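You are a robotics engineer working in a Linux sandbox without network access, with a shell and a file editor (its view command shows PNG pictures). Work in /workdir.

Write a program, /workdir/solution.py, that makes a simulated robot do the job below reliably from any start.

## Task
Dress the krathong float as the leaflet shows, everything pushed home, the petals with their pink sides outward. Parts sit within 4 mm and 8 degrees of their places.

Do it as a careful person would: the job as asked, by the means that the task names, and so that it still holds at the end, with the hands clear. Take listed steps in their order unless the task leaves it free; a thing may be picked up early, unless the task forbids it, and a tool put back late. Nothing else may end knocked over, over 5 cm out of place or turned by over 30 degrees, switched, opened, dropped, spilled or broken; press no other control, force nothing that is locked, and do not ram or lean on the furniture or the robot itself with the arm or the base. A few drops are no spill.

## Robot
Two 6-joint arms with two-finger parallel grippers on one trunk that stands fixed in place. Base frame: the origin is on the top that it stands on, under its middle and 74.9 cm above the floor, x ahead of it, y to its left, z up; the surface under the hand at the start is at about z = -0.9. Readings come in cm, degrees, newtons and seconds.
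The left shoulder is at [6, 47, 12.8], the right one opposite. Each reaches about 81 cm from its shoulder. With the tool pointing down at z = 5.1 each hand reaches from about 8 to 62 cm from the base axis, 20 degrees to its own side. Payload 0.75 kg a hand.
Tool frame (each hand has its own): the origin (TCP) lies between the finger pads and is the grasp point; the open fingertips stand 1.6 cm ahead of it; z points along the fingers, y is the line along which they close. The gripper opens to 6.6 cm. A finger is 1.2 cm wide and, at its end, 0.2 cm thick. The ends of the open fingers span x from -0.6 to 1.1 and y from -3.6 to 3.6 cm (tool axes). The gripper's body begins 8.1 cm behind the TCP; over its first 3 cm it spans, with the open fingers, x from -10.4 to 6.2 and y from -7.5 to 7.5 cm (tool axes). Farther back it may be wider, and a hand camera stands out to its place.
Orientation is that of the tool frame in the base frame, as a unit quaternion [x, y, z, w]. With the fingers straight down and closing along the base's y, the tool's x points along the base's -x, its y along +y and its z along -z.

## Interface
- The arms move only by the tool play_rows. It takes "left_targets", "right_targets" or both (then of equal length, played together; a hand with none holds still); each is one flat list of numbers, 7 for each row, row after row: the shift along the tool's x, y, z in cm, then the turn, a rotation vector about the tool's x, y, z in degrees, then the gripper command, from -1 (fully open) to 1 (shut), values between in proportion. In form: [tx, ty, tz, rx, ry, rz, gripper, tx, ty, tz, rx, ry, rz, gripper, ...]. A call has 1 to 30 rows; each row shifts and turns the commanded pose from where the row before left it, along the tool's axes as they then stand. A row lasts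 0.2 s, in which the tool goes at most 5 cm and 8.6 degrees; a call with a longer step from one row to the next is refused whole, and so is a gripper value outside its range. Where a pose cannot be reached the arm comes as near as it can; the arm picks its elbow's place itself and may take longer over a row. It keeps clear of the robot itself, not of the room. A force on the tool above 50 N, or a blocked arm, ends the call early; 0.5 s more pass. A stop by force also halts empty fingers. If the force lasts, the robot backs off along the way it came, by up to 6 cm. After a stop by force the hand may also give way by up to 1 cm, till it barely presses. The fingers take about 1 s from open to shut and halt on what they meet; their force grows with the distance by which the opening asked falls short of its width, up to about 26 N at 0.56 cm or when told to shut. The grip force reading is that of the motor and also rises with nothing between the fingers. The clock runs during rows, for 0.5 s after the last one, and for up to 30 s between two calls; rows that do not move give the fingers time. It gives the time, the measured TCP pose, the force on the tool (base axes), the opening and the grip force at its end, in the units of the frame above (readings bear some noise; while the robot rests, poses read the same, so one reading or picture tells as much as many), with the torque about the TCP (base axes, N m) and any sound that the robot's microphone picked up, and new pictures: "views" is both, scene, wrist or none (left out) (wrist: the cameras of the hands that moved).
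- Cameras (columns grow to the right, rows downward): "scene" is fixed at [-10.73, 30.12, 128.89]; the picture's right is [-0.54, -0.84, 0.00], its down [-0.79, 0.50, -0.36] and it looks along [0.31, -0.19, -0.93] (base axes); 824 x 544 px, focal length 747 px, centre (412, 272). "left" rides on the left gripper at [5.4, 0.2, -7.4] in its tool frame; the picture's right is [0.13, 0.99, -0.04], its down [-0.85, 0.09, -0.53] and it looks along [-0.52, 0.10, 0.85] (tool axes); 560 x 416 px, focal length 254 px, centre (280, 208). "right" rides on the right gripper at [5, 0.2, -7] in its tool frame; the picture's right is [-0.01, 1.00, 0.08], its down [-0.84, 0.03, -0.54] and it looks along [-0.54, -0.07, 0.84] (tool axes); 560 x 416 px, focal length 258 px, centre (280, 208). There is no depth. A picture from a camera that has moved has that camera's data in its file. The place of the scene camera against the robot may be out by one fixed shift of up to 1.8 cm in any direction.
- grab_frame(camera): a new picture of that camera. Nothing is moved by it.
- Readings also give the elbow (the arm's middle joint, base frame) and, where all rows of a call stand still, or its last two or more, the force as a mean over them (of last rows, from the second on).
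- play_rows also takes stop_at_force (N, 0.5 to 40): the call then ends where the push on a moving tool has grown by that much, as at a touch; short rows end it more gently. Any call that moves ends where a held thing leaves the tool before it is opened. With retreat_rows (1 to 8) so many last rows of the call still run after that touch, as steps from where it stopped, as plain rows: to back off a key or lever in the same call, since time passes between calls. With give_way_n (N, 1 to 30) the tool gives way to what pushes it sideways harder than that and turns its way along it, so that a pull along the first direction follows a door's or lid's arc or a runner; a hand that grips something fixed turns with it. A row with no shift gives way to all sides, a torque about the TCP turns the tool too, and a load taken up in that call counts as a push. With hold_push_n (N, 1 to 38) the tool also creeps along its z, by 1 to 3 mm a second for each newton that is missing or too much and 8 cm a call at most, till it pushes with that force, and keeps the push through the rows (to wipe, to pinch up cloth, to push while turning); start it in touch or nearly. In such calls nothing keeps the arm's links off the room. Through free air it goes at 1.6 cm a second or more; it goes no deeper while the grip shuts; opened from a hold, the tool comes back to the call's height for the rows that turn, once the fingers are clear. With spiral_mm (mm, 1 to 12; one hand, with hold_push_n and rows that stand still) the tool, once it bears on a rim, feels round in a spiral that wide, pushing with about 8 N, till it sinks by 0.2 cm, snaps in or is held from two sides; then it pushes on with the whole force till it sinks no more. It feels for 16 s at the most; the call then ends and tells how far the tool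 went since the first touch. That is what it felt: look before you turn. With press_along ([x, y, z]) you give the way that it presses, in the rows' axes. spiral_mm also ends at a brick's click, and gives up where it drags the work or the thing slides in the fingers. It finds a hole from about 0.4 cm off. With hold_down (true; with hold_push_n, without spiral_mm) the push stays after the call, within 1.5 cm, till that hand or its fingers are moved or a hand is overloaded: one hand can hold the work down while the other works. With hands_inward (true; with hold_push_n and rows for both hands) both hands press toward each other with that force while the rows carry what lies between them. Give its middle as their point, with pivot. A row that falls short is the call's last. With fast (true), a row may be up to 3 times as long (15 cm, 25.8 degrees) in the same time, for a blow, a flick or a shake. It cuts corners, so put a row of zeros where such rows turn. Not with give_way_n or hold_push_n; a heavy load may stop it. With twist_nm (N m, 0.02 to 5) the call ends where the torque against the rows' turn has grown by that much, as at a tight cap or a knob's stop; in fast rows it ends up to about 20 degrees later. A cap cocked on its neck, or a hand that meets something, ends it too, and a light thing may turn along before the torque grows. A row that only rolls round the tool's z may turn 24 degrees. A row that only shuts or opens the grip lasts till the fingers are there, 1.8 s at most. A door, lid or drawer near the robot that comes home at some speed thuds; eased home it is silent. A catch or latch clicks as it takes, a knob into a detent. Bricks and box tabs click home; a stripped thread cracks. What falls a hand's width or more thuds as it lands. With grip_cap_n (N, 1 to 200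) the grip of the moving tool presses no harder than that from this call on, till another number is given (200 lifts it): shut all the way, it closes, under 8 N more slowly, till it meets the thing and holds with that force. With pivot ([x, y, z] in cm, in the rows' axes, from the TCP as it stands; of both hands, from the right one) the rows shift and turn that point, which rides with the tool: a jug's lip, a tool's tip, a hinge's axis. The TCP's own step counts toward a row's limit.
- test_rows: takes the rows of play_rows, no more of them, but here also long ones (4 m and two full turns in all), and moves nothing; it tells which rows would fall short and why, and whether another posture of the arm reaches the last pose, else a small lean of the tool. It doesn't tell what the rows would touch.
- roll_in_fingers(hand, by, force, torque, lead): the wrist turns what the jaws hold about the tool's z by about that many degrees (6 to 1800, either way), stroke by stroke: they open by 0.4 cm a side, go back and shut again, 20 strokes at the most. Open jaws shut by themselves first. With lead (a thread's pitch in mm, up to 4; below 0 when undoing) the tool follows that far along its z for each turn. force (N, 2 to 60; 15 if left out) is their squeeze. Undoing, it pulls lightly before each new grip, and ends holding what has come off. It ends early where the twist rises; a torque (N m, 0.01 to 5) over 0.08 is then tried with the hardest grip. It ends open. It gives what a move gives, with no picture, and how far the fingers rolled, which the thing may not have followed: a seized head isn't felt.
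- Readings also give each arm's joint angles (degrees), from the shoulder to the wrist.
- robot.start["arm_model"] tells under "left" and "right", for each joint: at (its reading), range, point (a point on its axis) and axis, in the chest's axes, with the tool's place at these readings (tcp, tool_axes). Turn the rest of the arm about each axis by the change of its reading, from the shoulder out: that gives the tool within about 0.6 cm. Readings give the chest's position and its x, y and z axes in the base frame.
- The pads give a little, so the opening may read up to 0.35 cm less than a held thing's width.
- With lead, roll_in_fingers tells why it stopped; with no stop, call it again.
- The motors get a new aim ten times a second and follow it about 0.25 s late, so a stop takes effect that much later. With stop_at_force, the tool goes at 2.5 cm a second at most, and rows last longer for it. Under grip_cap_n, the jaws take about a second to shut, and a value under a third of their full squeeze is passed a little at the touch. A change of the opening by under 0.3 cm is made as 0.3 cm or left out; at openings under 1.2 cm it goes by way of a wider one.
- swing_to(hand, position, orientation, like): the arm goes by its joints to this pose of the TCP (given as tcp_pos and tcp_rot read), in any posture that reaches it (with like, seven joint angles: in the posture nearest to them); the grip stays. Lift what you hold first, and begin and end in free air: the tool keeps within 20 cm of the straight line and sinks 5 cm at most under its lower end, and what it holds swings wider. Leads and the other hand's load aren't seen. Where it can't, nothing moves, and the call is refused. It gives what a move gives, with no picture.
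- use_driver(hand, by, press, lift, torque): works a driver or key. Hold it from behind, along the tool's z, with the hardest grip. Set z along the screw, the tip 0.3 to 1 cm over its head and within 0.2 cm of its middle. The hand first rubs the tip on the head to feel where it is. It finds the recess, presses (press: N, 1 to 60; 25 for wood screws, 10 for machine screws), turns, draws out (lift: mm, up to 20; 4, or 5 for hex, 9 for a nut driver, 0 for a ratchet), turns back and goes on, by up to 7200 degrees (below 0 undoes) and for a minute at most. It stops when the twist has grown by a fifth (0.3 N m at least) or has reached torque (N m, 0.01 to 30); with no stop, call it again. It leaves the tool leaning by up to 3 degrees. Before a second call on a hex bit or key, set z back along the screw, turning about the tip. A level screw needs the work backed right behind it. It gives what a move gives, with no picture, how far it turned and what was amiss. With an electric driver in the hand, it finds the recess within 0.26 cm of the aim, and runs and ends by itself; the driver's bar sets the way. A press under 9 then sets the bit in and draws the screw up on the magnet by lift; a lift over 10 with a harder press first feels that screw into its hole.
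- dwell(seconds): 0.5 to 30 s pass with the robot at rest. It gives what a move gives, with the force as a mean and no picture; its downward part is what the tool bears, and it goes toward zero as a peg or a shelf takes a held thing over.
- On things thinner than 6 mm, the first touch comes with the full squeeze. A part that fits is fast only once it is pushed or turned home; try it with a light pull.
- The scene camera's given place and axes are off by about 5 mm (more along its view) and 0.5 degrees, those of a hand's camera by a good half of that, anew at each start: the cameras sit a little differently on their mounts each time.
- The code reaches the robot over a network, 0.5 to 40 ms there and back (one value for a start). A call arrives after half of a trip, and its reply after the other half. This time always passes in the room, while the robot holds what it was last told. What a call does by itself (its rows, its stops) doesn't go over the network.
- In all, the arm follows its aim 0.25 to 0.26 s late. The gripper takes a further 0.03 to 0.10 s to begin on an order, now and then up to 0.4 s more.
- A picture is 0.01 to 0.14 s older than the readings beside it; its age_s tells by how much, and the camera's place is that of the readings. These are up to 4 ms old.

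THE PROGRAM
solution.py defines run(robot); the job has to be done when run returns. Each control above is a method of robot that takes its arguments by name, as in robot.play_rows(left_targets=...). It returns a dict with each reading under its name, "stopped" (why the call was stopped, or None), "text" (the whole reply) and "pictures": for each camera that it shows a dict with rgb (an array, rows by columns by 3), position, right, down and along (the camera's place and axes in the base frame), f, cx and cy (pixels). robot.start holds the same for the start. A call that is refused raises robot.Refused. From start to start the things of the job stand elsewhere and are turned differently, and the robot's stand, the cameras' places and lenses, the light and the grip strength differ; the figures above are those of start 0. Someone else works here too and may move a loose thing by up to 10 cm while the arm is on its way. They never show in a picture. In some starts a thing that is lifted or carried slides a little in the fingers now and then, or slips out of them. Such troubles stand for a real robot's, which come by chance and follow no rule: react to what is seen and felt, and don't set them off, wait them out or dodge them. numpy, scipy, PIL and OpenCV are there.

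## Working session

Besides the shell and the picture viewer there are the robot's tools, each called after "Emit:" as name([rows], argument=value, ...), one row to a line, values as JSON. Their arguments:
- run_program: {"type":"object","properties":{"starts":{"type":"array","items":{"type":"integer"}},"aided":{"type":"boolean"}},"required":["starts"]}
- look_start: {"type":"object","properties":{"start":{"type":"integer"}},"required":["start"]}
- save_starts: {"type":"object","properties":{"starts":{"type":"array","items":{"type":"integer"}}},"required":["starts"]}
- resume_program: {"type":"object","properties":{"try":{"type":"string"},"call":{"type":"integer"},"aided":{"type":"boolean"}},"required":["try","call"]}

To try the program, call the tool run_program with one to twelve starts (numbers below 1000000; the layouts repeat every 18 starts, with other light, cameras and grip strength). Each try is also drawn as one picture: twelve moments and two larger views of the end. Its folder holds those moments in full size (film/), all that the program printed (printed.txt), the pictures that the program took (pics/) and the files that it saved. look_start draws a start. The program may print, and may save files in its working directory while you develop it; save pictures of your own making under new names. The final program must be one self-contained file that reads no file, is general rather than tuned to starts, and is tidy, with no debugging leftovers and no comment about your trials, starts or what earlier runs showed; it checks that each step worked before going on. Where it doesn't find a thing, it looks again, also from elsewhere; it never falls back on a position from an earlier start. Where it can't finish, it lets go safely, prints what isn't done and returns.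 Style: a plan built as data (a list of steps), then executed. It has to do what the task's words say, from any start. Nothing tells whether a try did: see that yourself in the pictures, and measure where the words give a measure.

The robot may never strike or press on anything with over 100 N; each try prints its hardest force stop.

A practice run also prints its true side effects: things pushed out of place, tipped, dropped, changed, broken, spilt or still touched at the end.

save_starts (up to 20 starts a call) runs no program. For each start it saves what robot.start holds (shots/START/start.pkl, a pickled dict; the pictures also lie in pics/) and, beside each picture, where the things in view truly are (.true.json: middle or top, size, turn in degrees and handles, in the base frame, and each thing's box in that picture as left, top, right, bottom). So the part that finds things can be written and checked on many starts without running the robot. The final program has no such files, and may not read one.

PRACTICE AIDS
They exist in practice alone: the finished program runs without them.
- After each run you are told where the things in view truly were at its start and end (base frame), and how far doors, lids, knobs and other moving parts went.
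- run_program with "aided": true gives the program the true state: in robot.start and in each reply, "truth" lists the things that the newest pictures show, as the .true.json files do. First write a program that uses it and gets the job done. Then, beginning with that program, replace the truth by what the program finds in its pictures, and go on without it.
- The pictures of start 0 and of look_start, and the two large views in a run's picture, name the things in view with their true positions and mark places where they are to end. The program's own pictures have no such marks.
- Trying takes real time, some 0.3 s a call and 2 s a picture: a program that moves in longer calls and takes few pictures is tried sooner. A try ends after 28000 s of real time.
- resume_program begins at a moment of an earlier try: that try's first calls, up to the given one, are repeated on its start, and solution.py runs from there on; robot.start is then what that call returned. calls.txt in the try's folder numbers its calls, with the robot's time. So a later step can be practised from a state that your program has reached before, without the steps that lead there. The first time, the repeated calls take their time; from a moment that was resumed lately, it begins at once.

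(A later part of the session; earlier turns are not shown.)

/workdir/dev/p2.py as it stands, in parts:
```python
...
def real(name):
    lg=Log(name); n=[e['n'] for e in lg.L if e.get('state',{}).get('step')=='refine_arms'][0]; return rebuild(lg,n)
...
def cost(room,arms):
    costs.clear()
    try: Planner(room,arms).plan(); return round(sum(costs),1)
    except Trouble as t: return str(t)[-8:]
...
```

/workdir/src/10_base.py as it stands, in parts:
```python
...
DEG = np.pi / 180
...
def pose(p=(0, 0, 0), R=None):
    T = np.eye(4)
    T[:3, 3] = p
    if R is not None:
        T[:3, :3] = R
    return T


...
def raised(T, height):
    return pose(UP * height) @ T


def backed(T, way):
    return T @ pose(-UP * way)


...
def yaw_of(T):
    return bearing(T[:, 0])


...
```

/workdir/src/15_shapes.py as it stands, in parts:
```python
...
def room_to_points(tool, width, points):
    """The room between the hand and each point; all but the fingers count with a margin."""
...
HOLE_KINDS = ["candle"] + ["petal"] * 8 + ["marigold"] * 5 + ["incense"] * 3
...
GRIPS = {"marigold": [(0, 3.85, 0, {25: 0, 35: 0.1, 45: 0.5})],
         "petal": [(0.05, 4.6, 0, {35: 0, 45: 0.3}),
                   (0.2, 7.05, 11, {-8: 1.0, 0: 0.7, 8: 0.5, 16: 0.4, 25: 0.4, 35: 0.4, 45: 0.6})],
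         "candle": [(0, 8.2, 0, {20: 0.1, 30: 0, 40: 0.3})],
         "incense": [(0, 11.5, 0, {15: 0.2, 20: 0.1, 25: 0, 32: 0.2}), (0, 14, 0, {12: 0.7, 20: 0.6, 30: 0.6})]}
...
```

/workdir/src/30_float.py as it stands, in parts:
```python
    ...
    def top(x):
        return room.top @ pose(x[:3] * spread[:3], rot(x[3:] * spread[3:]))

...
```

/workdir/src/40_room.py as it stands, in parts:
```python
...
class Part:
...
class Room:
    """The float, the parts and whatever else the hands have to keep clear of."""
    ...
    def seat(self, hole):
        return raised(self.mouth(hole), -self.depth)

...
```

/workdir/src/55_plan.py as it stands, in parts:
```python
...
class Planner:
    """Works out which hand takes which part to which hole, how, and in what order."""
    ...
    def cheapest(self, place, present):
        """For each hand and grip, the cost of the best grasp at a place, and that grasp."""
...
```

```bash
cd /workdir && cat > dev/p3.py <<'EOF'
exec(open('/workdir/dev/p2.py').read().split("if __name__")[0])
CASES=[('018_start546',(.7,-7)),('018_start547',(3.8,-3.1)),('018_start551',(5.2,-1.1)),('018_start556',(-.5,-4.8)),('018_start556',(1.4,4.3)),('017_start372',(-2.3,-7.5))]
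if __name__=='__main__':
  for name,d in CASES:
    room,arms=real(name); room.top=pose((*d,0))@room.top; P=Planner(room,arms); print(name,room.top[:2,3],round(yaw_of(room.top)/DEG))
    mar=frozenset(p for p in P.places if p.hole is not None and p.kind.name=='marigold')
    f=lambda D:' '.join(f"{k[0].hand[0]}{k[1]}" for k in D)
    for p in P.places:
        if p.kind.name=='petal' and p.hole is not None: print('  ',p.hole,f(P.cheapest(p,mar)))
    src={}
    for p in P.places:
        if p.kind.name=='petal' and p.hole is None:
            for k in P.cheapest(p,frozenset()): src[k]=src.get(k,0)+1
    print('   rack',' '.join(f"{k[0].hand[0]}{k[1]}:{v}" for k,v in sorted(src.items(),key=lambda i:(i[0][0].hand,i[0][1]))))
EOF
python dev/p3.py
```

```text
018_start546 [ 39.77 -10.07] 1
   1 r0 r2 r12 r14 r16
   2 l1 l3 l15 l17
   3 l1 l3 l4 l11 l13 l15 l17 r1 r3 r15 r17
   4 l0 l2 l5 l8 l10 l12 l14 l16 r1 r4 r7 r9 r11 r13 r15 r17
   5 l0 l2 l12 l14 l16 r1 r3 r4 r5 r6 r7 r8 r9 r10 r11 r12 r13 r15 r17
   6 r0 r1 r3 r4 r5 r6 r7 r8 r9 r10 r11 r12 r13 r14 r15 r16 r17
   7 r0 r2 r4 r5 r6 r7 r8 r9 r10 r11 r12 r13 r14 r16
   8 r0 r5 r6 r7 r8 r10 r12 r14 r16
   rack l0:7 l1:8 l2:7 l3:6 l4:8 l5:8 l6:8 l7:8 l8:8 l9:8 l10:8 l11:7 l12:7 l13:7 l14:6 l15:6 l16:6 l17:5 r3:1 r17:1
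018_start547 [40.11 -5.35] 0
   1 
   2 l1 l13 l15 l17
   3 l1 l3 l4 l6 l7 l9 l11 l13 l15 l17 r1 r3
   4 l0 l2 l4 l5 l6 l7 l8 l9 l10 l11 l12 l13 l14 l15 l16 r1 r4 r9 r11 r13 r15 r17
   5 l0 l2 l5 l10 l12 l14 l16 r1 r3 r4 r5 r6 r7 r8 r9 r10 r11 r13 r15 r17
   6 l0 l14 l16 r0 r1 r3 r4 r5 r6 r7 r8 r9 r10 r11 r12 r13 r14 r15 r16 r17
   7 r0 r2 r4 r5 r6 r7 r8 r9 r10 r11 r12 r13 r14 r16
   8 r0 r8 r10 r12 r14 r16
   rack l0:7 l1:8 l2:7 l3:8 l4:8 l5:7 l6:7 l7:7 l8:7 l9:8 l10:7 l11:8 l12:7 l13:8 l14:7 l15:7 l16:6 l17:7
018_start551 [40.54 -8.44] -8
   1 
   2 l1 l3 l15 l17
   3 l1 l3 l4 l9 l11 l13 l15 l17 r1 r3 r17
   4 l4 l5 l6 l7 l8 l9 l10 l11 l12 l13 l14 l16 r1 r4 r9 r11 r13 r15 r17
   5 l0 l2 l10 l12 l14 l16 r1 r3 r4 r5 r6 r7 r8 r9 r10 r11 r13 r15
   6 l0 l16 r0 r1 r3 r4 r5 r6 r7 r8 r9 r10 r11 r12 r13 r14 r15 r16 r17
   7 r0 r1 r2 r4 r5 r6 r7 r8 r9 r10 r11 r12 r13 r14 r15 r16
   8 r0 r6 r8 r10 r12 r14
   rack l0:8 l1:7 l2:8 l3:5 l4:8 l5:8 l6:8 l7:8 l8:8 l9:8 l10:8 l11:8 l12:8 l13:8 l14:8 l15:7 l16:8 l17:5 r3:2 r17:2
018_start556 [39.55 -6.05] -7
   1 r0 r2 r12 r14 r16
   2 l1 l13 l15 l17
   3 l1 l3 l4 l6 l9 l11 l13 l15 l17 r1 r3
   4 l0 l2 l4 l5 l6 l7 l8 l9 l10 l11 l12 l13 l14 l15 l16 l17 r1 r11 r13 r15 r17
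   5 l0 l2 l5 l8 l10 l12 l14 l16 r1 r3 r4 r5 r6 r7 r8 r9 r10 r11 r13 r15
   6 l0 l14 l16 r0 r1 r3 r4 r5 r6 r7 r8 r9 r10 r11 r12 r13 r14 r15 r16 r17
   7 r0 r2 r4 r5 r6 r7 r8 r9 r10 r11 r12 r13 r14 r15 r16
   8 r0 r6 r8 r10 r12 r14
   rack l0:8 l1:8 l2:8 l3:7 l4:8 l5:8 l6:8 l7:8 l8:8 l9:8 l10:8 l11:8 l12:8 l13:8 l14:8 l15:8 l16:8 l17:8
018_start556 [41.45  3.05] -7
   1 
   2 l1 l11 l13 l15 l17
   3 l1 l3 l4 l5 l6 l7 l8 l9 l10 l11 l13 l15 l17
   4 l0 l1 l2 l4 l5 l6 l7 l8 l9 l10 l11 l12 l13 l14 l15 l16 l17 r1 r17
   5 l0 l2 l4 l5 l6 l7 l8 l9 l10 l11 l12 l14 l16 r1 r3 r4 r11 r13 r15 r17
   6 l0 l10 l12 l14 l16 r1 r3 r4 r5 r6 r7 r8 r9 r10 r11 r12 r13 r15 r17
   7 l0 l2 r0 r2 r4 r5 r6 r7 r8 r9 r10 r11 r12 r14 r16
   8 r0 r10 r12 r14
   rack l0:8 l1:8 l2:8 l3:7 l4:8 l5:8 l6:8 l7:8 l8:8 l9:8 l10:8 l11:8 l12:8 l13:8 l14:8 l15:8 l16:8 l17:8
017_start372 [ 33.93 -10.53] 2
   1 l3 r0 r2 r5 r8 r10 r12 r14 r16
   2 l1 l3 l13 l15 l17 r0 r2
   3 l1 l3 l4 l6 l7 l9 l11 l13 l15 l17 r1 r3 r11 r13 r15 r17
   4 l0 l2 l4 l5 l6 l7 l8 l9 l10 l12 l14 l16 r1 r4 r5 r6 r7 r8 r9 r11 r13 r15 r17
   5 l0 l2 l12 l14 l16 r1 r3 r4 r5 r6 r7 r8 r9 r10 r11 r12 r13 r15 r17
   6 r0 r1 r3 r4 r5 r6 r7 r8 r9 r10 r11 r12 r13 r14 r15 r16 r17
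   7 r0 r1 r2 r4 r5 r6 r7 r8 r9 r10 r11 r12 r13 r14 r15 r16
   8 r0 r4 r5 r6 r8 r10 r12 r14 r16
   rack l0:8 l1:8 l2:8 l3:7 l4:8 l5:8 l6:8 l7:8 l8:8 l9:8 l10:8 l11:8 l12:8 l13:8 l14:8 l15:8 l16:8 l17:8
```

```bash
cd /workdir && cat > dev/p4.py <<'EOF'
exec(open('/workdir/dev/p2.py').read().split("if __name__")[0])
for s in (0.92,1.0):
  for g in [(0.33,7.2,20),(0.24,7.2,14),(0.2,7.05,11),(0.1,6.85,6)]:
    GRIPS['petal'][1]=(*g,GRIPS['petal'][1][3]); room=Room(pose((36,0,3.3)),s); k=room.kinds['petal']
    sk=lambda hs:np.vstack([Part(room.kinds[HOLE_KINDS[h]],room.seat(h),h).skin for h in hs])
    out=[]
    for grip,_ in k.grips[::2]:
        T=room.seat(5)@grip; stops=[(backed(T,w),k.opening) for w in (0,1.5,3,5,7)]+[(raised(T,w),k.thickness) for w in (2,4.5,7.5)]
        out.append([min(room_to_points(*st,sk([h])).min() for st in stops) for h in (4,6)])
    print(s,g,np.array(out).T.round(1).tolist())
EOF
python dev/p4.py; cat > dev/p5.py <<'EOF'
exec(open('/workdir/dev/p2.py').read().split("if __name__")[0])
room,arms=real('017_start372'); room.top=pose((-2.3,-7.5,0))@room.top; P=Planner(room,arms)
import heapq as H; op=H.heappop; S=set()
def pop(q):
    x=op(q); S.add(tuple(sorted(p.hole for p in x[2] if p.hole is not None and p.kind.name=='petal'))); return x
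heapq.heappop=pop
print(cost(room,arms)); print(len(S),[s for s in S if len(s)>=6]); print([(p.kind.name,p.pose[:2,3]) for p in room.parts])
EOF
python dev/p5.py
```

```text
0.92 (0.33, 7.2, 20) [[-0.5, -0.8, 3.1, 3.3, 3.3, 3.2, 2.7, 1.7, 0.8], [2.4, 2.1, 3.2, 3.3, 3.1, 2.9, 2.8, 2.5, 2.7]]
0.92 (0.24, 7.2, 14) [[-0.5, -0.8, 3.1, 3.3, 3.2, 3.1, 2.5, 1.6, 0.5], [2.4, 2.1, 3.2, 3.2, 3.1, 2.9, 2.8, 2.5, 2.6]]
0.92 (0.2, 7.05, 11) [[-0.5, -0.8, 3.0, 3.2, 3.2, 3.0, 2.4, 1.4, 0.3], [2.4, 2.1, 3.1, 3.2, 3.1, 2.8, 2.6, 2.5, 2.5]]
0.92 (0.1, 6.85, 6) [[-0.5, -0.8, 3.0, 3.1, 3.0, 2.8, 2.0, 1.1, 0.0], [2.4, 2.1, 3.0, 3.1, 3.1, 2.8, 2.7, 2.5, 2.3]]
1.0 (0.33, 7.2, 20) [[-1.2, -1.5, 3.4, 3.7, 3.7, 3.4, 2.5, 1.7, 1.0], [2.7, 2.4, 3.6, 3.6, 3.5, 3.3, 3.2, 2.8, 3.1]]
1.0 (0.24, 7.2, 14) [[-1.2, -1.5, 3.4, 3.6, 3.6, 3.1, 2.2, 1.4, 0.8], [2.7, 2.4, 3.5, 3.6, 3.5, 3.2, 3.2, 2.8, 3.0]]
1.0 (0.2, 7.05, 11) [[-1.2, -1.5, 3.4, 3.6, 3.5, 2.8, 2.0, 1.2, 0.5], [2.7, 2.4, 3.4, 3.5, 3.4, 3.1, 3.2, 2.8, 2.8]]
1.0 (0.1, 6.85, 6) [[-1.2, -1.5, 3.3, 3.5, 3.2, 2.4, 1.6, 0.8, 0.2], [2.7, 2.4, 3.2, 3.4, 3.4, 3.1, 3.0, 2.9, 2.6]]
ry petal
128 [(1, 2, 3, 4, 5, 6, 7), (1, 2, 4, 5, 6, 7), (1, 2, 3, 4, 5, 6), (1, 3, 4, 5, 6, 7), (1, 2, 3, 4, 6, 7), (2, 3, 4, 5, 6, 7), (1, 2, 3, 5, 6, 7), (1, 2, 3, 4, 5, 7)]
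[('petal', array([45.97, 31.93])), ('petal', array([38.74, 32.27])), ('petal', array([45.53, 21.36])), ('petal', array([31.03, 22.13])), ('petal', array([38.26, 21.72])), ('petal', array([31.52, 32.68])), ('petal', array([23.7 , 22.52])), ('petal', array([24.24, 33.04])), ('marigold', array([ 28.95, -34.23])), ('marigold', array([ 22.14, -37.41])), ('marigold', array([ 22.66, -23.01])), ('marigold', array([ 22.49, -30.19])), ('marigold', array([ 29.39, -26.66])), ('candle', array([ 36.36, -30.89])), ('incense', array([ 43.31, -38.75])), ('incense', array([ 43.8 , -23.39])), ('incense', array([ 43.6 , -31.08]))]
```

```bash
cd /workdir && wc -l src/*.py && cat src/55_plan.py
```

```text
  199 src/10_base.py
  169 src/15_shapes.py
  252 src/20_arm.py
   85 src/25_outline.py
  127 src/30_float.py
  187 src/40_room.py
  174 src/50_find.py
  145 src/55_plan.py
  455 src/60_job.py
 1793 total

# ---------------------------------------------------------------- planning

HOVER, BACK = 2.5, 7.0  # how far over a hole a part waits, and how far behind a grip the hand looks at it


@dataclass
class Step:
    action: str  # a method of Job
    args: tuple = ()


@dataclass(eq=False)
class Grasp:
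    """One way for a hand to hold a part where it stands, or is to stand."""
    arm: Arm
    part: Part
    tool: np.ndarray  # in the part's frame
    drawback: float
    rooms: dict  # the room that other parts leave the hand
    hiders: set  # the parts that hide its foot from the hand's camera

    def cost(self, present):
        room = min((room for part, room in self.rooms.items() if part in present), default=np.inf)
        return self.drawback + tightness(room) + 1.5 * bool(self.hiders & present)


class Knack:
    """Learns from hits and misses how far one hand's aim is off, in the plane of its pads and across it."""

    SHIFTS = np.array(list(itertools.product(np.linspace(-0.35, 0.35, 15), repeat=2)))
    USUAL = (1 + np.sum((SHIFTS / [0.24, 0.17]) ** 2, axis=1)) ** -3
    CATCH = 0.92 * np.exp(-(cdist(SHIFTS, SHIFTS) / 0.14) ** 2)  # the chance of a hit, by shift and error

    def __init__(self):
        self.odds = self.USUAL

    @property
    def best(self):
        return np.argmax(self.CATCH @ self.odds)

    def correct(self, goal):
        along = unit(goal[:3, 0] * [1, 1, 0])
        return pose(self.SHIFTS[self.best] @ [along, np.cross(along, UP)]) @ goal

    def learn(self, hit):
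        odds = self.odds * (self.CATCH[self.best] if hit else 1 - self.CATCH[self.best])
        self.odds = odds / odds.sum() + (0.6 if hit else 0.03) * self.USUAL / self.USUAL.sum()


class Planner:
    """Works out which hand takes which part to which hole, how, and in what order."""

    def __init__(self, room, arms, failures=()):
        self.room, self.arms, self.failures = room, arms, failures
        self.held = {Part(arm.kind, arm.tool @ arm.hold): arm for arm in arms if arm.kind}
        self.places = room.parts + [Part(room.kinds[name], room.seat(hole), hole)
                                    for hole, name in enumerate(HOLE_KINDS) if hole not in room.seated()]
        self.points = np.vstack([place.skin for place in self.places])
        self.firsts = np.cumsum([0] + [len(place.kind.skin) for place in self.places[:-1]])
        self.grasps = lru_cache(None)(self.grasps)

    def plan(self):
        steps, present = [], frozenset([*self.room.parts, *self.held])
        for name in ORDER:
            present, moves = self.stage(self.room.kinds[name], present)
            for take, put in moves:
                steps += [] if take.part in self.held else [Step("pick", (take,))]
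                steps += [Step("gauge", (put.arm,)), Step("insert", (put,)), Step("release", (put,))]
        return steps

    def stage(self, kind, present):
        """The easiest moves that fill a kind's holes; a part may rest in one hole on its way to the other hand."""
        seats = frozenset(place for place in self.places if place.kind is kind and place.hole is not None)
        queue, seen, count = [(0.0, 0, present, [])], set(), itertools.count(1)
        while queue:
            cost, _, present, moves = heapq.heappop(queue)
            if seats <= present:
                trace("stage", kind.name, cost, [(t.arm.hand[0], t.part.hole, p.part.hole, round(p.tool[2, 3], 1), round(np.arccos(-p.tool[2, 2]) / DEG)) for t, p in moves])  #D
                return present, moves
            if seats & present in seen:
                continue
            seen.add(seats & present)
            sources = [place for place in [*self.held, *self.places] if place in present and place.kind is kind]
            for source in sources[:1] if sources and sources[0] in self.held else sources:
                rest = present - {source}
                takes = self.cheapest(source, rest)
                for seat in sorted(seats - present, key=lambda place: place.hole):
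                    puts = self.cheapest(seat, rest)
                    pairs = [(takes[key][0] + put_cost, takes[key][1], put)
                             for key, (put_cost, put) in puts.items() if key in takes]
                    if pairs:
                        more, take, put = min(pairs, key=lambda pair: pair[0])
                        heapq.heappush(queue, (cost + more + 1, next(count), rest | {seat}, moves + [(take, put)]))
        raise Trouble("there is no way to set every %s" % kind.name)

    def cheapest(self, place, present):
        """For each hand and grip, the cost of the best grasp at a place, and that grasp."""
        best = {}
        for key, grasp in self.grasps(place):
            cost = grasp.cost(present)
            if cost < best.get(key, (np.inf,))[0]:
                best[key] = cost, grasp
        return best

    def grasps(self, place):
        if place in self.held:
            arm = self.held[place]
            return [((arm, "as held"), Grasp(arm, place, inv(arm.hold), 0.0, {}, set()))]
        found = []
        for arm in self.arms:
            grips = dict(enumerate(place.kind.grips))
            if arm.kind is place.kind:
                grips["as held"] = inv(arm.hold), 0.0
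            for key, (grip, drawback) in grips.items():
                facing = arm.chain.heading(place.pose[:3, 3]) - yaw_of(place.pose @ grip) + np.pi
                for spin in facing + np.arange(-100, 101, 20) * DEG if place.kind.round else [0.0]:
                    grasp = self.grasp(arm, place, flat_pose(0, 0, 0, spin) @ grip, drawback)
                    found += [((arm, key), grasp)] if grasp else []
        return found

    def grasp(self, arm, place, tool, drawback):
        """A grasp with the room that it has on the way in and out, or None where it can't be made."""
        kind, chain, T = place.kind, arm.chain, place.pose @ tool
        stops = [(backed(T, way), kind.opening) for way in (0, 1.5, 3, 5, BACK)]
        stops += [(raised(T, way), kind.thickness) for way in (2, 4.5, 7.5)]
        q = chain.inverse(T)
        if q is None or any(chain.inverse(stops[i][0]) is None for i in (4, 7)):
            return None
        room = min(room_to_walls(*stop, self.room.walls()) for stop in stops)
        if room < 0.3:
            return None
        rooms = np.minimum.reduceat(np.min([room_to_points(*stop, self.points) for stop in stops], axis=0), self.firsts)
        foot = apply(place.pose, ring(0.3, 4) + UP * self.room.depth)
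        camera = raised(T, self.room.depth + HOVER) @ arm.lens
        eye, (_, down, ahead) = camera[:3, 3], apply(inv(camera), foot.mean(0))
        out_of_view = abs(down) / ahead - arm.field + 0.09
        drawback += (1 + 5 * out_of_view) * (place.hole is not None and out_of_view > 0)
        drawback += sum(np.less(gap(T, failure), (1.0, 0.3)).all() for failure in self.failures)
        hiders = {other for other in self.places if other is not place and gap(other.pose, place.pose)[0] < 13
                  and any(solid.hit(apply(inv(other.pose), eye), apply(inv(other.pose), foot)).min() < 1
                          for solid in other.kind.solids[:2])}
        return Grasp(arm, place, tool, drawback + strain(chain, q) + tightness(room),
                     {other: room for other, room in zip(self.places, rooms) if other is not place and room < 2.5},
                     hiders)
```

```bash
cd /workdir && cat src/60_job.py
```

```text
# ---------------------------------------------------------------- the job

# Views as turn from the arm's own heading, lean and roll in degrees, and distance.
HIGH_VIEWS = [(0, 15, 0, 22), (0, 25, 80, 21), (0, 22, 145, 21), (30, 30, 60, 21), (-30, 30, 0, 21),
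              (-25, 25, -80, 22), (0, 22, -145, 21), (25, 15, -60, 24)]
LOW_VIEWS = [(-60, 35, 0, 19), (-30, 20, 0, 23), (-20, 45, 0, 19), (0, 30, 0, 16), (20, 45, 0, 19),
             (30, 20, 0, 23), (60, 35, 0, 19)]
WIDE_VIEWS = [(-40, 22, 0, 40), (-10, 15, 0, 35), (35, 18, 0, 37), (70, 22, 0, 40)]
FLOAT_VIEWS = [[(-25, 12, 0, 36), (25, 25, 0, 36)], [(-15, 32, 0, 33), (40, 18, 0, 34)],
               [(-45, 25, 0, 34), (10, 18, 0, 31)]]
# Small moves that may bring a hidden hole into view, as rise, shift and tilt in degrees; the smallest come first.
PEEKS = sorted(itertools.product((0.5, 2.5, 5, 8), np.vstack([ring(way, 12 if way else 1) for way in range(6)]),
                                 (0, 8, 16, 24)), key=lambda peek: peek[0] / 2 + np.linalg.norm(peek[1]) + peek[2] / 3)
RESTS = [(22, 26, 28, -50), (28, 42, 28, -10)]  # where the left hand waits, with its heading in degrees
IN_HAND = np.array([0.3, 0.12, 0.3, 0.025, 0.08, 0.025])  # how far a part may sit off, along and round the tool's axes


class Job:
    """Carries out steps, each of which checks its own result."""

    def __init__(self, robot):
        self.arms = [Arm(robot, hand) for hand in HANDS]
        for arm, partner in zip(self.arms, self.arms[::-1]):
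            arm.partner = partner
        self.homes = {arm: arm.tool for arm in self.arms}
        self.room, self.leaflet, self.stations = None, None, {}
        self.sightings, self.calibrated = [], False
        self.failures = []  # the tool poses of grasps that went wrong
        self.close_ups = []  # pictures in which a part was not as expected
        self.knacks = {key: Knack() for key in itertools.product(self.arms, ORDER)}
        self.float_views = itertools.cycle(FLOAT_VIEWS)
        self.side_view = None  # the other hand's picture of the held part, with the holding tool's pose then

    def execute(self, plan):
        for step in plan:
            trace("STEP", step.action)  #D
            try:
                getattr(self, step.action)(*step.args)
            except Trouble:
                self.failures += [grasp.part.pose @ grasp.tool for grasp in step.args if isinstance(grasp, Grasp)]
                raise

    def count(self):
        return len(self.room.seated()) if self.room else 0

    def preparation(self):
        """The steps that find out how things stand, at the start or after a trouble."""
        if not self.calibrated:
            actions = ["wake", "find_float", "learn_arms", "survey", "choose_stations", "refine_arms"]
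        elif any(arm.kind for arm in self.arms):
            actions = ["wake", "inspect_float", "choose_stations"]
        else:
            actions = ["wake", "inspect_float", "survey", "choose_stations"]
        return [Step(action) for action in actions]

    # ------------------------------------------------------------ getting about

    def wake(self):
        for arm in self.arms:
            arm.resume()
            if arm.kind and not arm.feels(arm.kind):
                trace("LOST", arm.kind.name, arm.tool[:3, 3], arm.width)  #D
                arm.kind = arm.hold = None

    def move(self, arm, goal, elbow_room=0.0):
        """Whether the tool got to a pose by a clear way; it stays where that is too near the other arm."""
        q, space = arm.chain.inverse(goal, margin=4 * DEG), Space(self.room, arm)
        if q is None:
            raise Trouble("the %s hand can't reach its goal" % arm.hand)
        legs = space.way(q) if space.room_to_partner(q) > elbow_room else None
        for leg in legs or []:
            arm.follow(leg)
        return legs is not None

    def travel(self, arm, goal, elbow_room=5.0):
        """Take the tool to a pose, sending the other hand as far off as it takes."""
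        for rests, need in [((), elbow_room), (RESTS, 5.0), (RESTS[1:], 0.0)]:
            if rests:
                self.park(arm.partner, rests)
            if self.move(arm, goal, need):
                return
        raise Trouble("the %s hand has no clear way" % arm.hand)

    def retire(self, arm, rests):
        poses = [pose((x, y * arm.side, z), tool_axes(turn * DEG * arm.side, 18 * DEG)) for x, y, z, turn in rests]
        return any(gap(arm.tool, T)[0] < 2 for T in poses) or any(self.move(arm, T) for T in poses)

    def park(self, arm, rests=RESTS):
        """Take a hand to its own side; where the other one hems it in, that one goes first."""
        if not self.retire(arm, rests) and not (self.retire(arm.partner, RESTS) and self.retire(arm, rests)):
            raise Trouble("the %s hand has no clear way" % arm.hand)

    def roomy(self, arm, T, need=2.0):
        q = arm.chain.inverse(T)
        return q is not None and overhang(q) < 13.5 and Space(self.room, arm).room_to_things(q) > need

    def look_at(self, arm, target, views):
        """Pictures of a target from these views, or from the nearest ones that the arm can take."""
        arm.fingers(Arm.OPEN)
        self.park(arm.partner)
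        for turn, lean, roll, distance in views:
            heading = arm.chain.heading(target) + arm.side * turn * DEG
            for factor, more in itertools.product((1, 1.15, 0.85, 1.3), (0, 10, -10, 20)):
                T = arm.view(target, heading, (lean + more) * DEG, roll * DEG, distance * factor)
                if self.roomy(arm, T):
                    self.travel(arm, T)
                    yield arm.look()
                    break
            else:  #D
                trace("no view", arm.hand, turn, lean, roll, distance)  #D

    # ------------------------------------------------------------ getting to know the room

    def find_float(self):
        """Find the float roughly, and take the room round it as filled till it has been seen."""
        level, glances = FLOAT_HEIGHT - 0.6, [(0, 0), (30, 4), (45, 0), (0, -6), (30, -10), (-25, 2)]
        for (turn, shift), arm in itertools.product(glances, self.arms):
            view = pose((shift, 0, 0)) @ self.homes[arm] @ flat_pose(0, 0, 0, arm.side * turn * DEG)
            if self.room:
                self.travel(arm, view)
            else:
                arm.partner.go(self.homes[arm.partner])
                arm.go(view)
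            shot = arm.look()
            pixels, holes = match_holes(shot, level, 0.96, 1.0)
            trace("find", arm.hand, holes)  #D
            if len(holes) >= 7:
                self.room = Room(fit_flat(HOLES[holes] * 0.96, shot.on_level(pixels, level)), 0.96)
                return
        raise Trouble("the float is not to be seen")

    def sight(self, shot, within=np.inf):
        """Keep where a picture shows the holes; gives the float's pose by them, which must be as expected."""
        room = self.room
        pixels, holes = match_holes(shot, room.top[2, 3], room.scale, 0.8)
        trace("sight", shot.arm.hand, len(holes))  #D
        if len(holes) < 8:
            return room.top
        self.sightings.append((shot, pixels, holes))
        top = fit_flat(HOLES[holes] * room.scale, shot.on_level(pixels, room.top[2, 3]))
        if gap(top, room.top)[0] > within:
            raise Trouble("the float has been moved")
        return top

    def fit_arms(self):
        """Fit the arms' errors to the sightings; gives the float's pose and size."""
        before = [arm.errors for arm in self.arms]
        if all(sum(shot.arm is arm for shot, _, _ in self.sightings) >= 4 for arm in self.arms):
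            top, scale, misses = calibrate(self.arms, self.sightings, self.room.top, self.room.scale)
            trace("cal", top[:3, 3], yaw_of(top) / DEG, scale * 100, misses.max(), len(misses), [round(np.abs(a.errors / ERROR_SPREAD).max(), 1) for a in self.arms])  #D
            if np.sum(misses > 0.7) < 2 and all(np.abs(arm.errors / ERROR_SPREAD).max() < 7 for arm in self.arms):
                return top, scale
        for arm, errors in zip(self.arms, before):
            arm.assume(errors)
        raise Trouble("the float's holes don't fit together from view to view")

    def learn_arms(self):
        """Measure the arms' errors, and the float's place and size, on its holes."""
        self.sightings, self.leaflet, self.stations = [], None, {}
        first, second = self.arms
        for arm, views in [(first, HIGH_VIEWS[:5]), (second, HIGH_VIEWS), (first, HIGH_VIEWS[5:])]:
            for shot in self.look_at(arm, self.room.top[:3, 3], views):
                self.room.top = self.sight(shot)
        self.room = Room(*self.fit_arms())

    def refine_arms(self):
        """Measure the arms again in postures like those that they will work in."""
        for arm in self.arms:
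            for T in (self.stations[arm.partner][2], self.stations[arm][1], self.stations[arm][0]):
                self.travel(arm, T)
                self.sight(arm.look(), 2.0)
            for shot in self.look_at(arm, self.room.top[:3, 3], LOW_VIEWS):
                self.sight(shot, 2.0)
            self.park(arm)
        self.room.correct(*self.fit_arms())
        self.calibrated = True

    def inspect_float(self):
        """See where the float stands now, and what sits in it."""
        room = self.room
        arm = min(self.arms, key=lambda arm: (arm.kind is not None, gap(arm.tool, room.top)[0]))
        shots = list(self.look_at(arm, room.top[:3, 3], next(self.float_views)))
        top = locate_float(shots, room)
        if gap(top, room.top)[0] > 1.5:
            self.stations = {}
        room.move_float(top)
        room.parts = [part for part in room.parts if part.hole is None] + seated_parts(shots, room)

    def survey(self):
        """Find the leaflet, the racks and the parts that stand in them."""
        room, shots, self.close_ups = self.room, self.close_ups, []
        for turn, shift in [(0, (0, 0)), (-15, (10, -2)), (15, (-3, -8))]:
            for arm in self.arms:
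                centre = np.array([self.homes[arm][0, 3] + shift[0], (27 + shift[1]) * arm.side, room.top[2, 3]])
                shots += self.look_at(arm, centre, [(first + turn, *rest) for first, *rest in WIDE_VIEWS])
                self.leaflet = self.leaflet or find_leaflet(shots + [shot for shot, _, _ in self.sightings], room)
                room.fixtures["ahead"] = self.leaflet or room.fixtures["ahead"]
            racks, standing = find_racks(shots, room), []
            for name in ("petal", "marigold", "candle", "incense") if racks else ():
                standing += standing_parts(shots, room, racks.values(), room.kinds[name], standing)
            if len(standing) + len(room.seated()) == len(HOLES):
                room.parts = [*room.seated().values(), *standing]
                room.fixtures.update(racks)
                return
        raise Trouble("not all parts are to be seen")

    def choose_stations(self):
        self.stations = self.stations or {arm: self.station(arm) for arm in self.arms}

    def station(self, holder):
        """A free spot near the float: the poses in which one hand shows short and long parts and the other looks."""
        room, watcher, choices = self.room, holder.partner, []
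        showing, watching = Space(room, holder, loaded=False), Space(room, watcher, loaded=False)
        for away, aside, lift in itertools.product((15, 13, 17, 9, 5), (0, 3, -3, 6, -6), (0, 3, 10)):
            spot = np.array([room.top[0, 3] - away, room.top[1, 3] + aside, room.table + 4 + lift])
            low = pose(spot + UP * 5, tool_axes(holder.chain.heading(spot) + holder.side * 25 * DEG, 32 * DEG))
            shown = [holder.chain.inverse(T) for T in (low, raised(low, 7))]
            if any(q is None for q in shown) or (away < 12 and lift < 10):
                continue
            free = min(distances(room.walls(), spot[None])[0], cdist([spot + UP * 4], showing.points).min() - 3,
                       *map(showing.room_to_things, shown))
            for turn, lean, distance in [(10, 40, 24), (0, 42, 24), (0, 46, 26), (-10, 46, 28)]:
                heading = watcher.chain.heading(spot) + watcher.side * turn * DEG
                watch = watcher.view(spot + UP * 3.5, heading, lean * DEG, 0, distance)
                q = watcher.chain.inverse(watch)
                if q is not None:
                    apart = min(room_between(Space.body(watcher, q), Space.body(holder, p)) for p in shown)
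                    drawback = abs(away - 15) + abs(aside) + 2 * lift + distance - turn / 5
                    choices.append((min(3, free, apart, watching.room_to_things(q)) - 0.03 * drawback,
                                    (low, raised(low, 7), watch)))
        if not choices:
            raise Trouble("there is no spot where the hands can meet")
        trace("station", holder.hand, max(c[0] for c in choices), max(choices, key=lambda c: c[0])[1][0][:3, 3])  #D
        return max(choices, key=lambda choice: choice[0])[1]

    # ------------------------------------------------------------ handling parts

    def sight_part(self, arm, part, spread):
        """A standing part's pose as the hand's camera has it now; None where it isn't there, or not that way round."""
        room, T, shot = self.room, part.pose, arm.look()
        if part.hole is not None:
            T = register(shot, room)[0] @ inv(room.top) @ T
        fits = [fit_pose([(shot, np.eye(4))], part.kind.solids, T @ flat_pose(0, 0, 0, turn), np.array(spread),
                         floor=room.floor(part), blinds=room.blinds(but=part), runs=2)
                for turn in ((0,) if part.kind.round else (0, np.pi))]
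        scores = [mean_match(matches) for _, matches in fits]
        trace("part", part.kind.name, part.hole, (inv(T) @ fits[0][0])[:3, 3], rotvec((inv(T) @ fits[0][0])[:3, :3]) / DEG, np.array(scores))  #D
        keep("part", [shot], part.kind.solids, fits[0][0], room.floor(part))  #D
        if scores[0] > max(0.24 if part.hole is None and part.kind.round else 0.28, scores[-1] - 0.08):
            return fits[0][0]
        self.close_ups = [shot]
        return None

    def pick(self, grasp):
        arm, part, kind = grasp.arm, grasp.part, grasp.part.kind
        arm.fingers(kind.opening + (0.6 if part.hole is None else 0))
        self.travel(arm, backed(part.pose @ grasp.tool, BACK))
        slack = 0.45 if part.hole is None else 0.2
        found = self.sight_part(arm, part, [slack, slack, 0.05, 0.01, 0.01, 1e-4 if kind.round else 0.02])
        if found is None:
            raise Trouble("the %s is not where it was" % kind.name)
        if part.hole is None:
            self.room.move_rack(part, found)
        goal = found @ grasp.tool
        arm.go(raised(goal, 1.0))
        arm.lower(goal, PAD)
        if np.hypot(*arm.offset(goal, PAD)[:2]) > 0.1:
            arm.creep(goal, PAD, 0)
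        hold = inv(arm.tool) @ found
        hold[1, 3] -= (hold @ grasp.tool)[1, 3]
        arm.fingers(0, kind.force)
        trace("grip", arm.width)  #D
        self.room.parts.remove(part)
        arm.kind, arm.hold = kind, hold
        if arm.feels(kind):
            arm.draw(hold[:3, 3], self.room.depth + 0.8)
            if arm.push > -Arm.BURDEN:
                return
            arm.lower(goal, PAD)
        self.let_go(arm, part)
        raise Trouble("the %s did not come out freely" % kind.name)

    def let_go(self, arm, part):
        arm.kind = arm.hold = None
        self.room.parts.append(part)
        arm.fingers(part.kind.opening)
        arm.go(backed(arm.tool, BACK))

    def gauge(self, arm):
        """Measure with both hands' cameras how the part sits in the fingers."""
        low, high, watch = self.stations[arm]
        shown = between(low, high, np.clip((np.linalg.norm(arm.hold[:3, 3]) - 6) / 6, 0, 1))
        self.travel(arm, shown, 5.0 if gap(arm.partner.tool, watch)[0] > 1.5 else 0.0)
        if gap(arm.partner.tool, watch)[0] > 1.5 and not self.move(arm.partner, watch):
            self.stations = {}
            self.park(arm)
            raise Trouble("the %s hand has no clear way" % arm.partner.hand)
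        arm.partner.fingers(Arm.OPEN)
        own = arm.look()
        self.side_view = arm.partner.look(), own.tool
        views = [(own, own.tool), self.side_view]
        fits = {width: fit_pose(views, arm.kind.solids, arm.hold, IN_HAND * width, about=pose(PAD), runs=2)
                for width in (1, 2.5, 5)}
        best = max(fits, key=lambda width: mean_match(fits[width][1]) - 0.01 * width)
        hold, matches = fit_pose(views, arm.kind.solids, fits[best][0], IN_HAND, about=np.eye(4), runs=3)
        trace("gauge", arm.kind.name, hold[:3, 3], hold[:3, 3] - arm.hold[:3, 3], rotvec(hold[:3, :3] @ arm.hold[:3, :3].T) / DEG, np.array([mean_match([m]) for m in matches]), arm.width, best)  #D
        keep("gauge", [own, self.side_view[0]], arm.kind.solids, own.tool @ hold)  #D
        if mean_match(matches[:1]) < 0.22 or mean_match(matches[1:]) < 0.3:
            raise Trouble("the %s is not in the fingers as it should be" % arm.kind.name)
        arm.hold = hold

    def over_hole(self, grasp, top):
        """The tool pose that has the held part upright on the mouth of its hole."""
        room, hold = self.room, grasp.arm.hold
        mouth = top @ inv(room.top) @ room.mouth(grasp.part.hole)
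        spin = yaw_of(grasp.tool) - yaw_of(inv(hold)) if grasp.part.kind.round else 0.0
        return mouth @ flat_pose(0, 0, 0, spin) @ inv(hold)

    def aim(self, grasp):
        """Hover over the hole and see exactly where it is; gives the tool pose for the part's tip on it."""
        arm, room = grasp.arm, self.room
        goal = self.over_hole(grasp, room.top)
        self.travel(arm, raised(goal, HOVER + 2))
        arm.go(raised(goal, HOVER))
        shot = arm.look()
        hold, matches = fit_pose([(shot, shot.tool), self.side_view], arm.kind.solids, arm.hold, IN_HAND,
                                 about=np.eye(4), runs=2)
        trace("hover", hold[:3, 3] - arm.hold[:3, 3], np.array([mean_match([m]) for m in matches]), arm.width)  #D
        keep("hover", [shot], arm.kind.solids, shot.tool @ hold)  #D
        if mean_match(matches[:1]) < 0.25 or gap(hold, arm.hold)[0] > 0.2:
            return None
        arm.hold = between(arm.hold, hold, 0.5)
        return self.over_hole(grasp, self.sight_hole(shot, grasp.part.hole))

    def sight_hole(self, shot, hole, may_peek=True):
        """The float's pose as the hovering hand sees it; the hand steps aside for that where no hole shows."""
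        arm, room = shot.arm, self.room
        held = [(solid, shot.tool @ arm.hold) for solid in arm.kind.solids]
        top, found = register(shot, room)
        if len(found) < 4 and not float_in_place(shot, room, held):
            raise Trouble("the float is not where it was")
        room.move_float(flat_pose(*top[:2, 3], room.top[2, 3], yaw_of(top)))
        path = may_peek and hole not in found and len(found) < 2 and self.way_to_peek(shot, hole, held)
        if path:
            arm.follow(path, 1.2)
            top = self.sight_hole(arm.look(), hole, False)
            arm.follow(path[-2::-1], 1.2)
            arm.go(raised(shot.tool, 1.0))
            arm.go(shot.tool)
        return top

    def way_to_peek(self, shot, hole, held):
        """A short clear way from the place of a picture to one that shows the hole, or None."""
        arm, room = shot.arm, self.room
        space, rim = Space(room, arm), apply(room.mouth(hole), ring(0.7, 8))
        need = min(0.7, 0.8 * space.rooms(arm.q).min())
        for rise, shift, tilt in PEEKS:
            T = pose(shift) @ raised(shot.tool, rise) @ pose(PAD, rot([0, tilt * DEG, 0])) @ pose(-PAD)
            back = shot.tool @ inv(T)
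            if shot.sees(apply(back, rim), held + [(solid, back @ P) for solid, P in room.blinds()]).all():
                up = arm.chain.line(arm.q, raised(shot.tool, rise))
                across = up and arm.chain.line(up[-1], T)
                if across and space.clear(up + across, need):
                    trace("peek", rise, shift, tilt)  #D
                    return up + across
        return None

    def insert(self, grasp):
        """Set the held part into its hole and push it home, measuring it anew where it may have shifted."""
        arm, knack = grasp.arm, self.knacks[grasp.arm, grasp.part.kind.name]
        for attempt in range(9):
            goal = self.aim(grasp)
            if goal is not None:
                trace("shift", knack.SHIFTS[knack.best])  #D
                goal, tip = knack.correct(goal), arm.hold[:3, 3]
                home = self.push_home(arm, goal, tip)
                depth = -arm.offset(goal, tip)[2]
                trace("SUNK" if home else "MISS", arm.kind.name, grasp.part.hole, attempt, depth)  #D
                knack.learn(home)
                arm.ease(tip)
                if home:
                    return
                arm.draw(tip, depth + 0.8)
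            if goal is None or attempt % 3 == 0 or depth > 0.4:
                self.gauge(arm)
        raise Trouble("the %s won't go home" % arm.kind.name)

    def push_home(self, arm, goal, tip):
        """Whether the tip goes freely into the hole, not giving way in the fingers, and is then felt on its bottom."""
        kind, depth = arm.kind, self.room.depth
        arm.line_up(goal, tip)
        if arm.press(goal, tip, 0.65, kind.touch) < 0.5 or not self.sits_firm(arm):
            return False
        goal = pose(arm.offset(goal, tip) * [1, 1, 0]) @ goal
        arm.press(goal, tip, depth - 0.4, kind.push)
        force = np.clip(arm.push + kind.touch, kind.touch, kind.push)
        return abs(arm.press(goal, tip, depth + 0.6, force) - depth) < 0.5

    def sits_firm(self, arm):
        """Whether the hand's camera shows the held part as it was measured."""
        shot, spread = arm.look(), np.array([0.15, 0.1, 0.2, 0.08, 0.1, 0.04])
        hold, matches = fit_pose([(shot, shot.tool)], arm.kind.solids, arm.hold, spread, about=pose(PAD),
                                 floor=self.room.top[2, 3], blinds=self.room.blinds(), runs=2)
        trace("entered", (inv(arm.hold) @ hold)[:3, 3], np.array([gap(hold, arm.hold)[1] / DEG, mean_match(matches), len(matches[0])]))  #D
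        keep("entered", [shot], arm.kind.solids, shot.tool @ hold)  #D
        return mean_match(matches) > 0.25 and gap(hold, arm.hold)[0] < arm.kind.leeway

    def release(self, grasp):
        """Let go of the part, and see that it stays."""
        arm, part = grasp.arm, grasp.part
        part.pose = self.room.seat(part.hole)
        self.let_go(arm, part)
        if self.sight_part(arm, part, [0.05, 0.05, 0.3, 0.03, 0.03, 1e-4 if part.kind.round else 0.04]) is None:
            raise Trouble("the %s did not stay in its hole" % part.kind.name)

    def check_dressing(self):
        if self.count() < len(HOLES):
            raise Trouble("a part has left the float")

    def carry_aside(self, arm):
        if arm.kind:
            self.travel(arm, self.station(arm)[1])

    def put_down(self, arm):
        """Lower what a hand still holds till it touches, and let go there."""
        if arm.kind:
            points = np.vstack([apply(arm.tool @ arm.hold, arm.kind.skin), hand_corners(arm.tool, Arm.OPEN)])
            arm.lower(raised(arm.tool, self.room.table + 0.3 - points[:, 2].min()), PAD)
            arm.kind = arm.hold = None
        arm.fingers(Arm.OPEN)


def run(robot):
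    job, troubles = Job(robot), []
    setbacks = (Trouble, robot.Refused, ValueError, RuntimeError)  # the last two come from fits that break down
    expose(job)  #D
    ending = [Step("inspect_float"), Step("check_dressing")] + [Step("park", (arm,)) for arm in job.arms]
    while len(troubles) < 20 and sum(count == job.count() for count, _ in troubles) < 4:
        try:
            job.execute(job.preparation())
            job.execute(Planner(job.room, job.arms, job.failures).plan() + ending)
            print("The krathong is dressed.")
            return
        except setbacks as trouble:
            trace("TROUBLE", trouble if isinstance(trouble, Trouble) else traceback.format_exc())  #D
            troubles.append((job.count(), trouble))
    retreat = [Step(action, (arm,)) for action in ("carry_aside", "put_down", "park") for arm in job.arms]
    for step in [Step("wake")] + retreat if job.room else []:
        try:
            job.execute([step])
        except setbacks as trouble:
            print("Could not %s: %s." % (step.action.replace("_", " "), trouble))
    lacking = [name for hole, name in enumerate(HOLE_KINDS) if not job.room or hole not in job.room.seated()]
    print("Not done, since %s. The float lacks: %s." % (troubles[-1][1], ", ".join(lacking) or "nothing"))
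```

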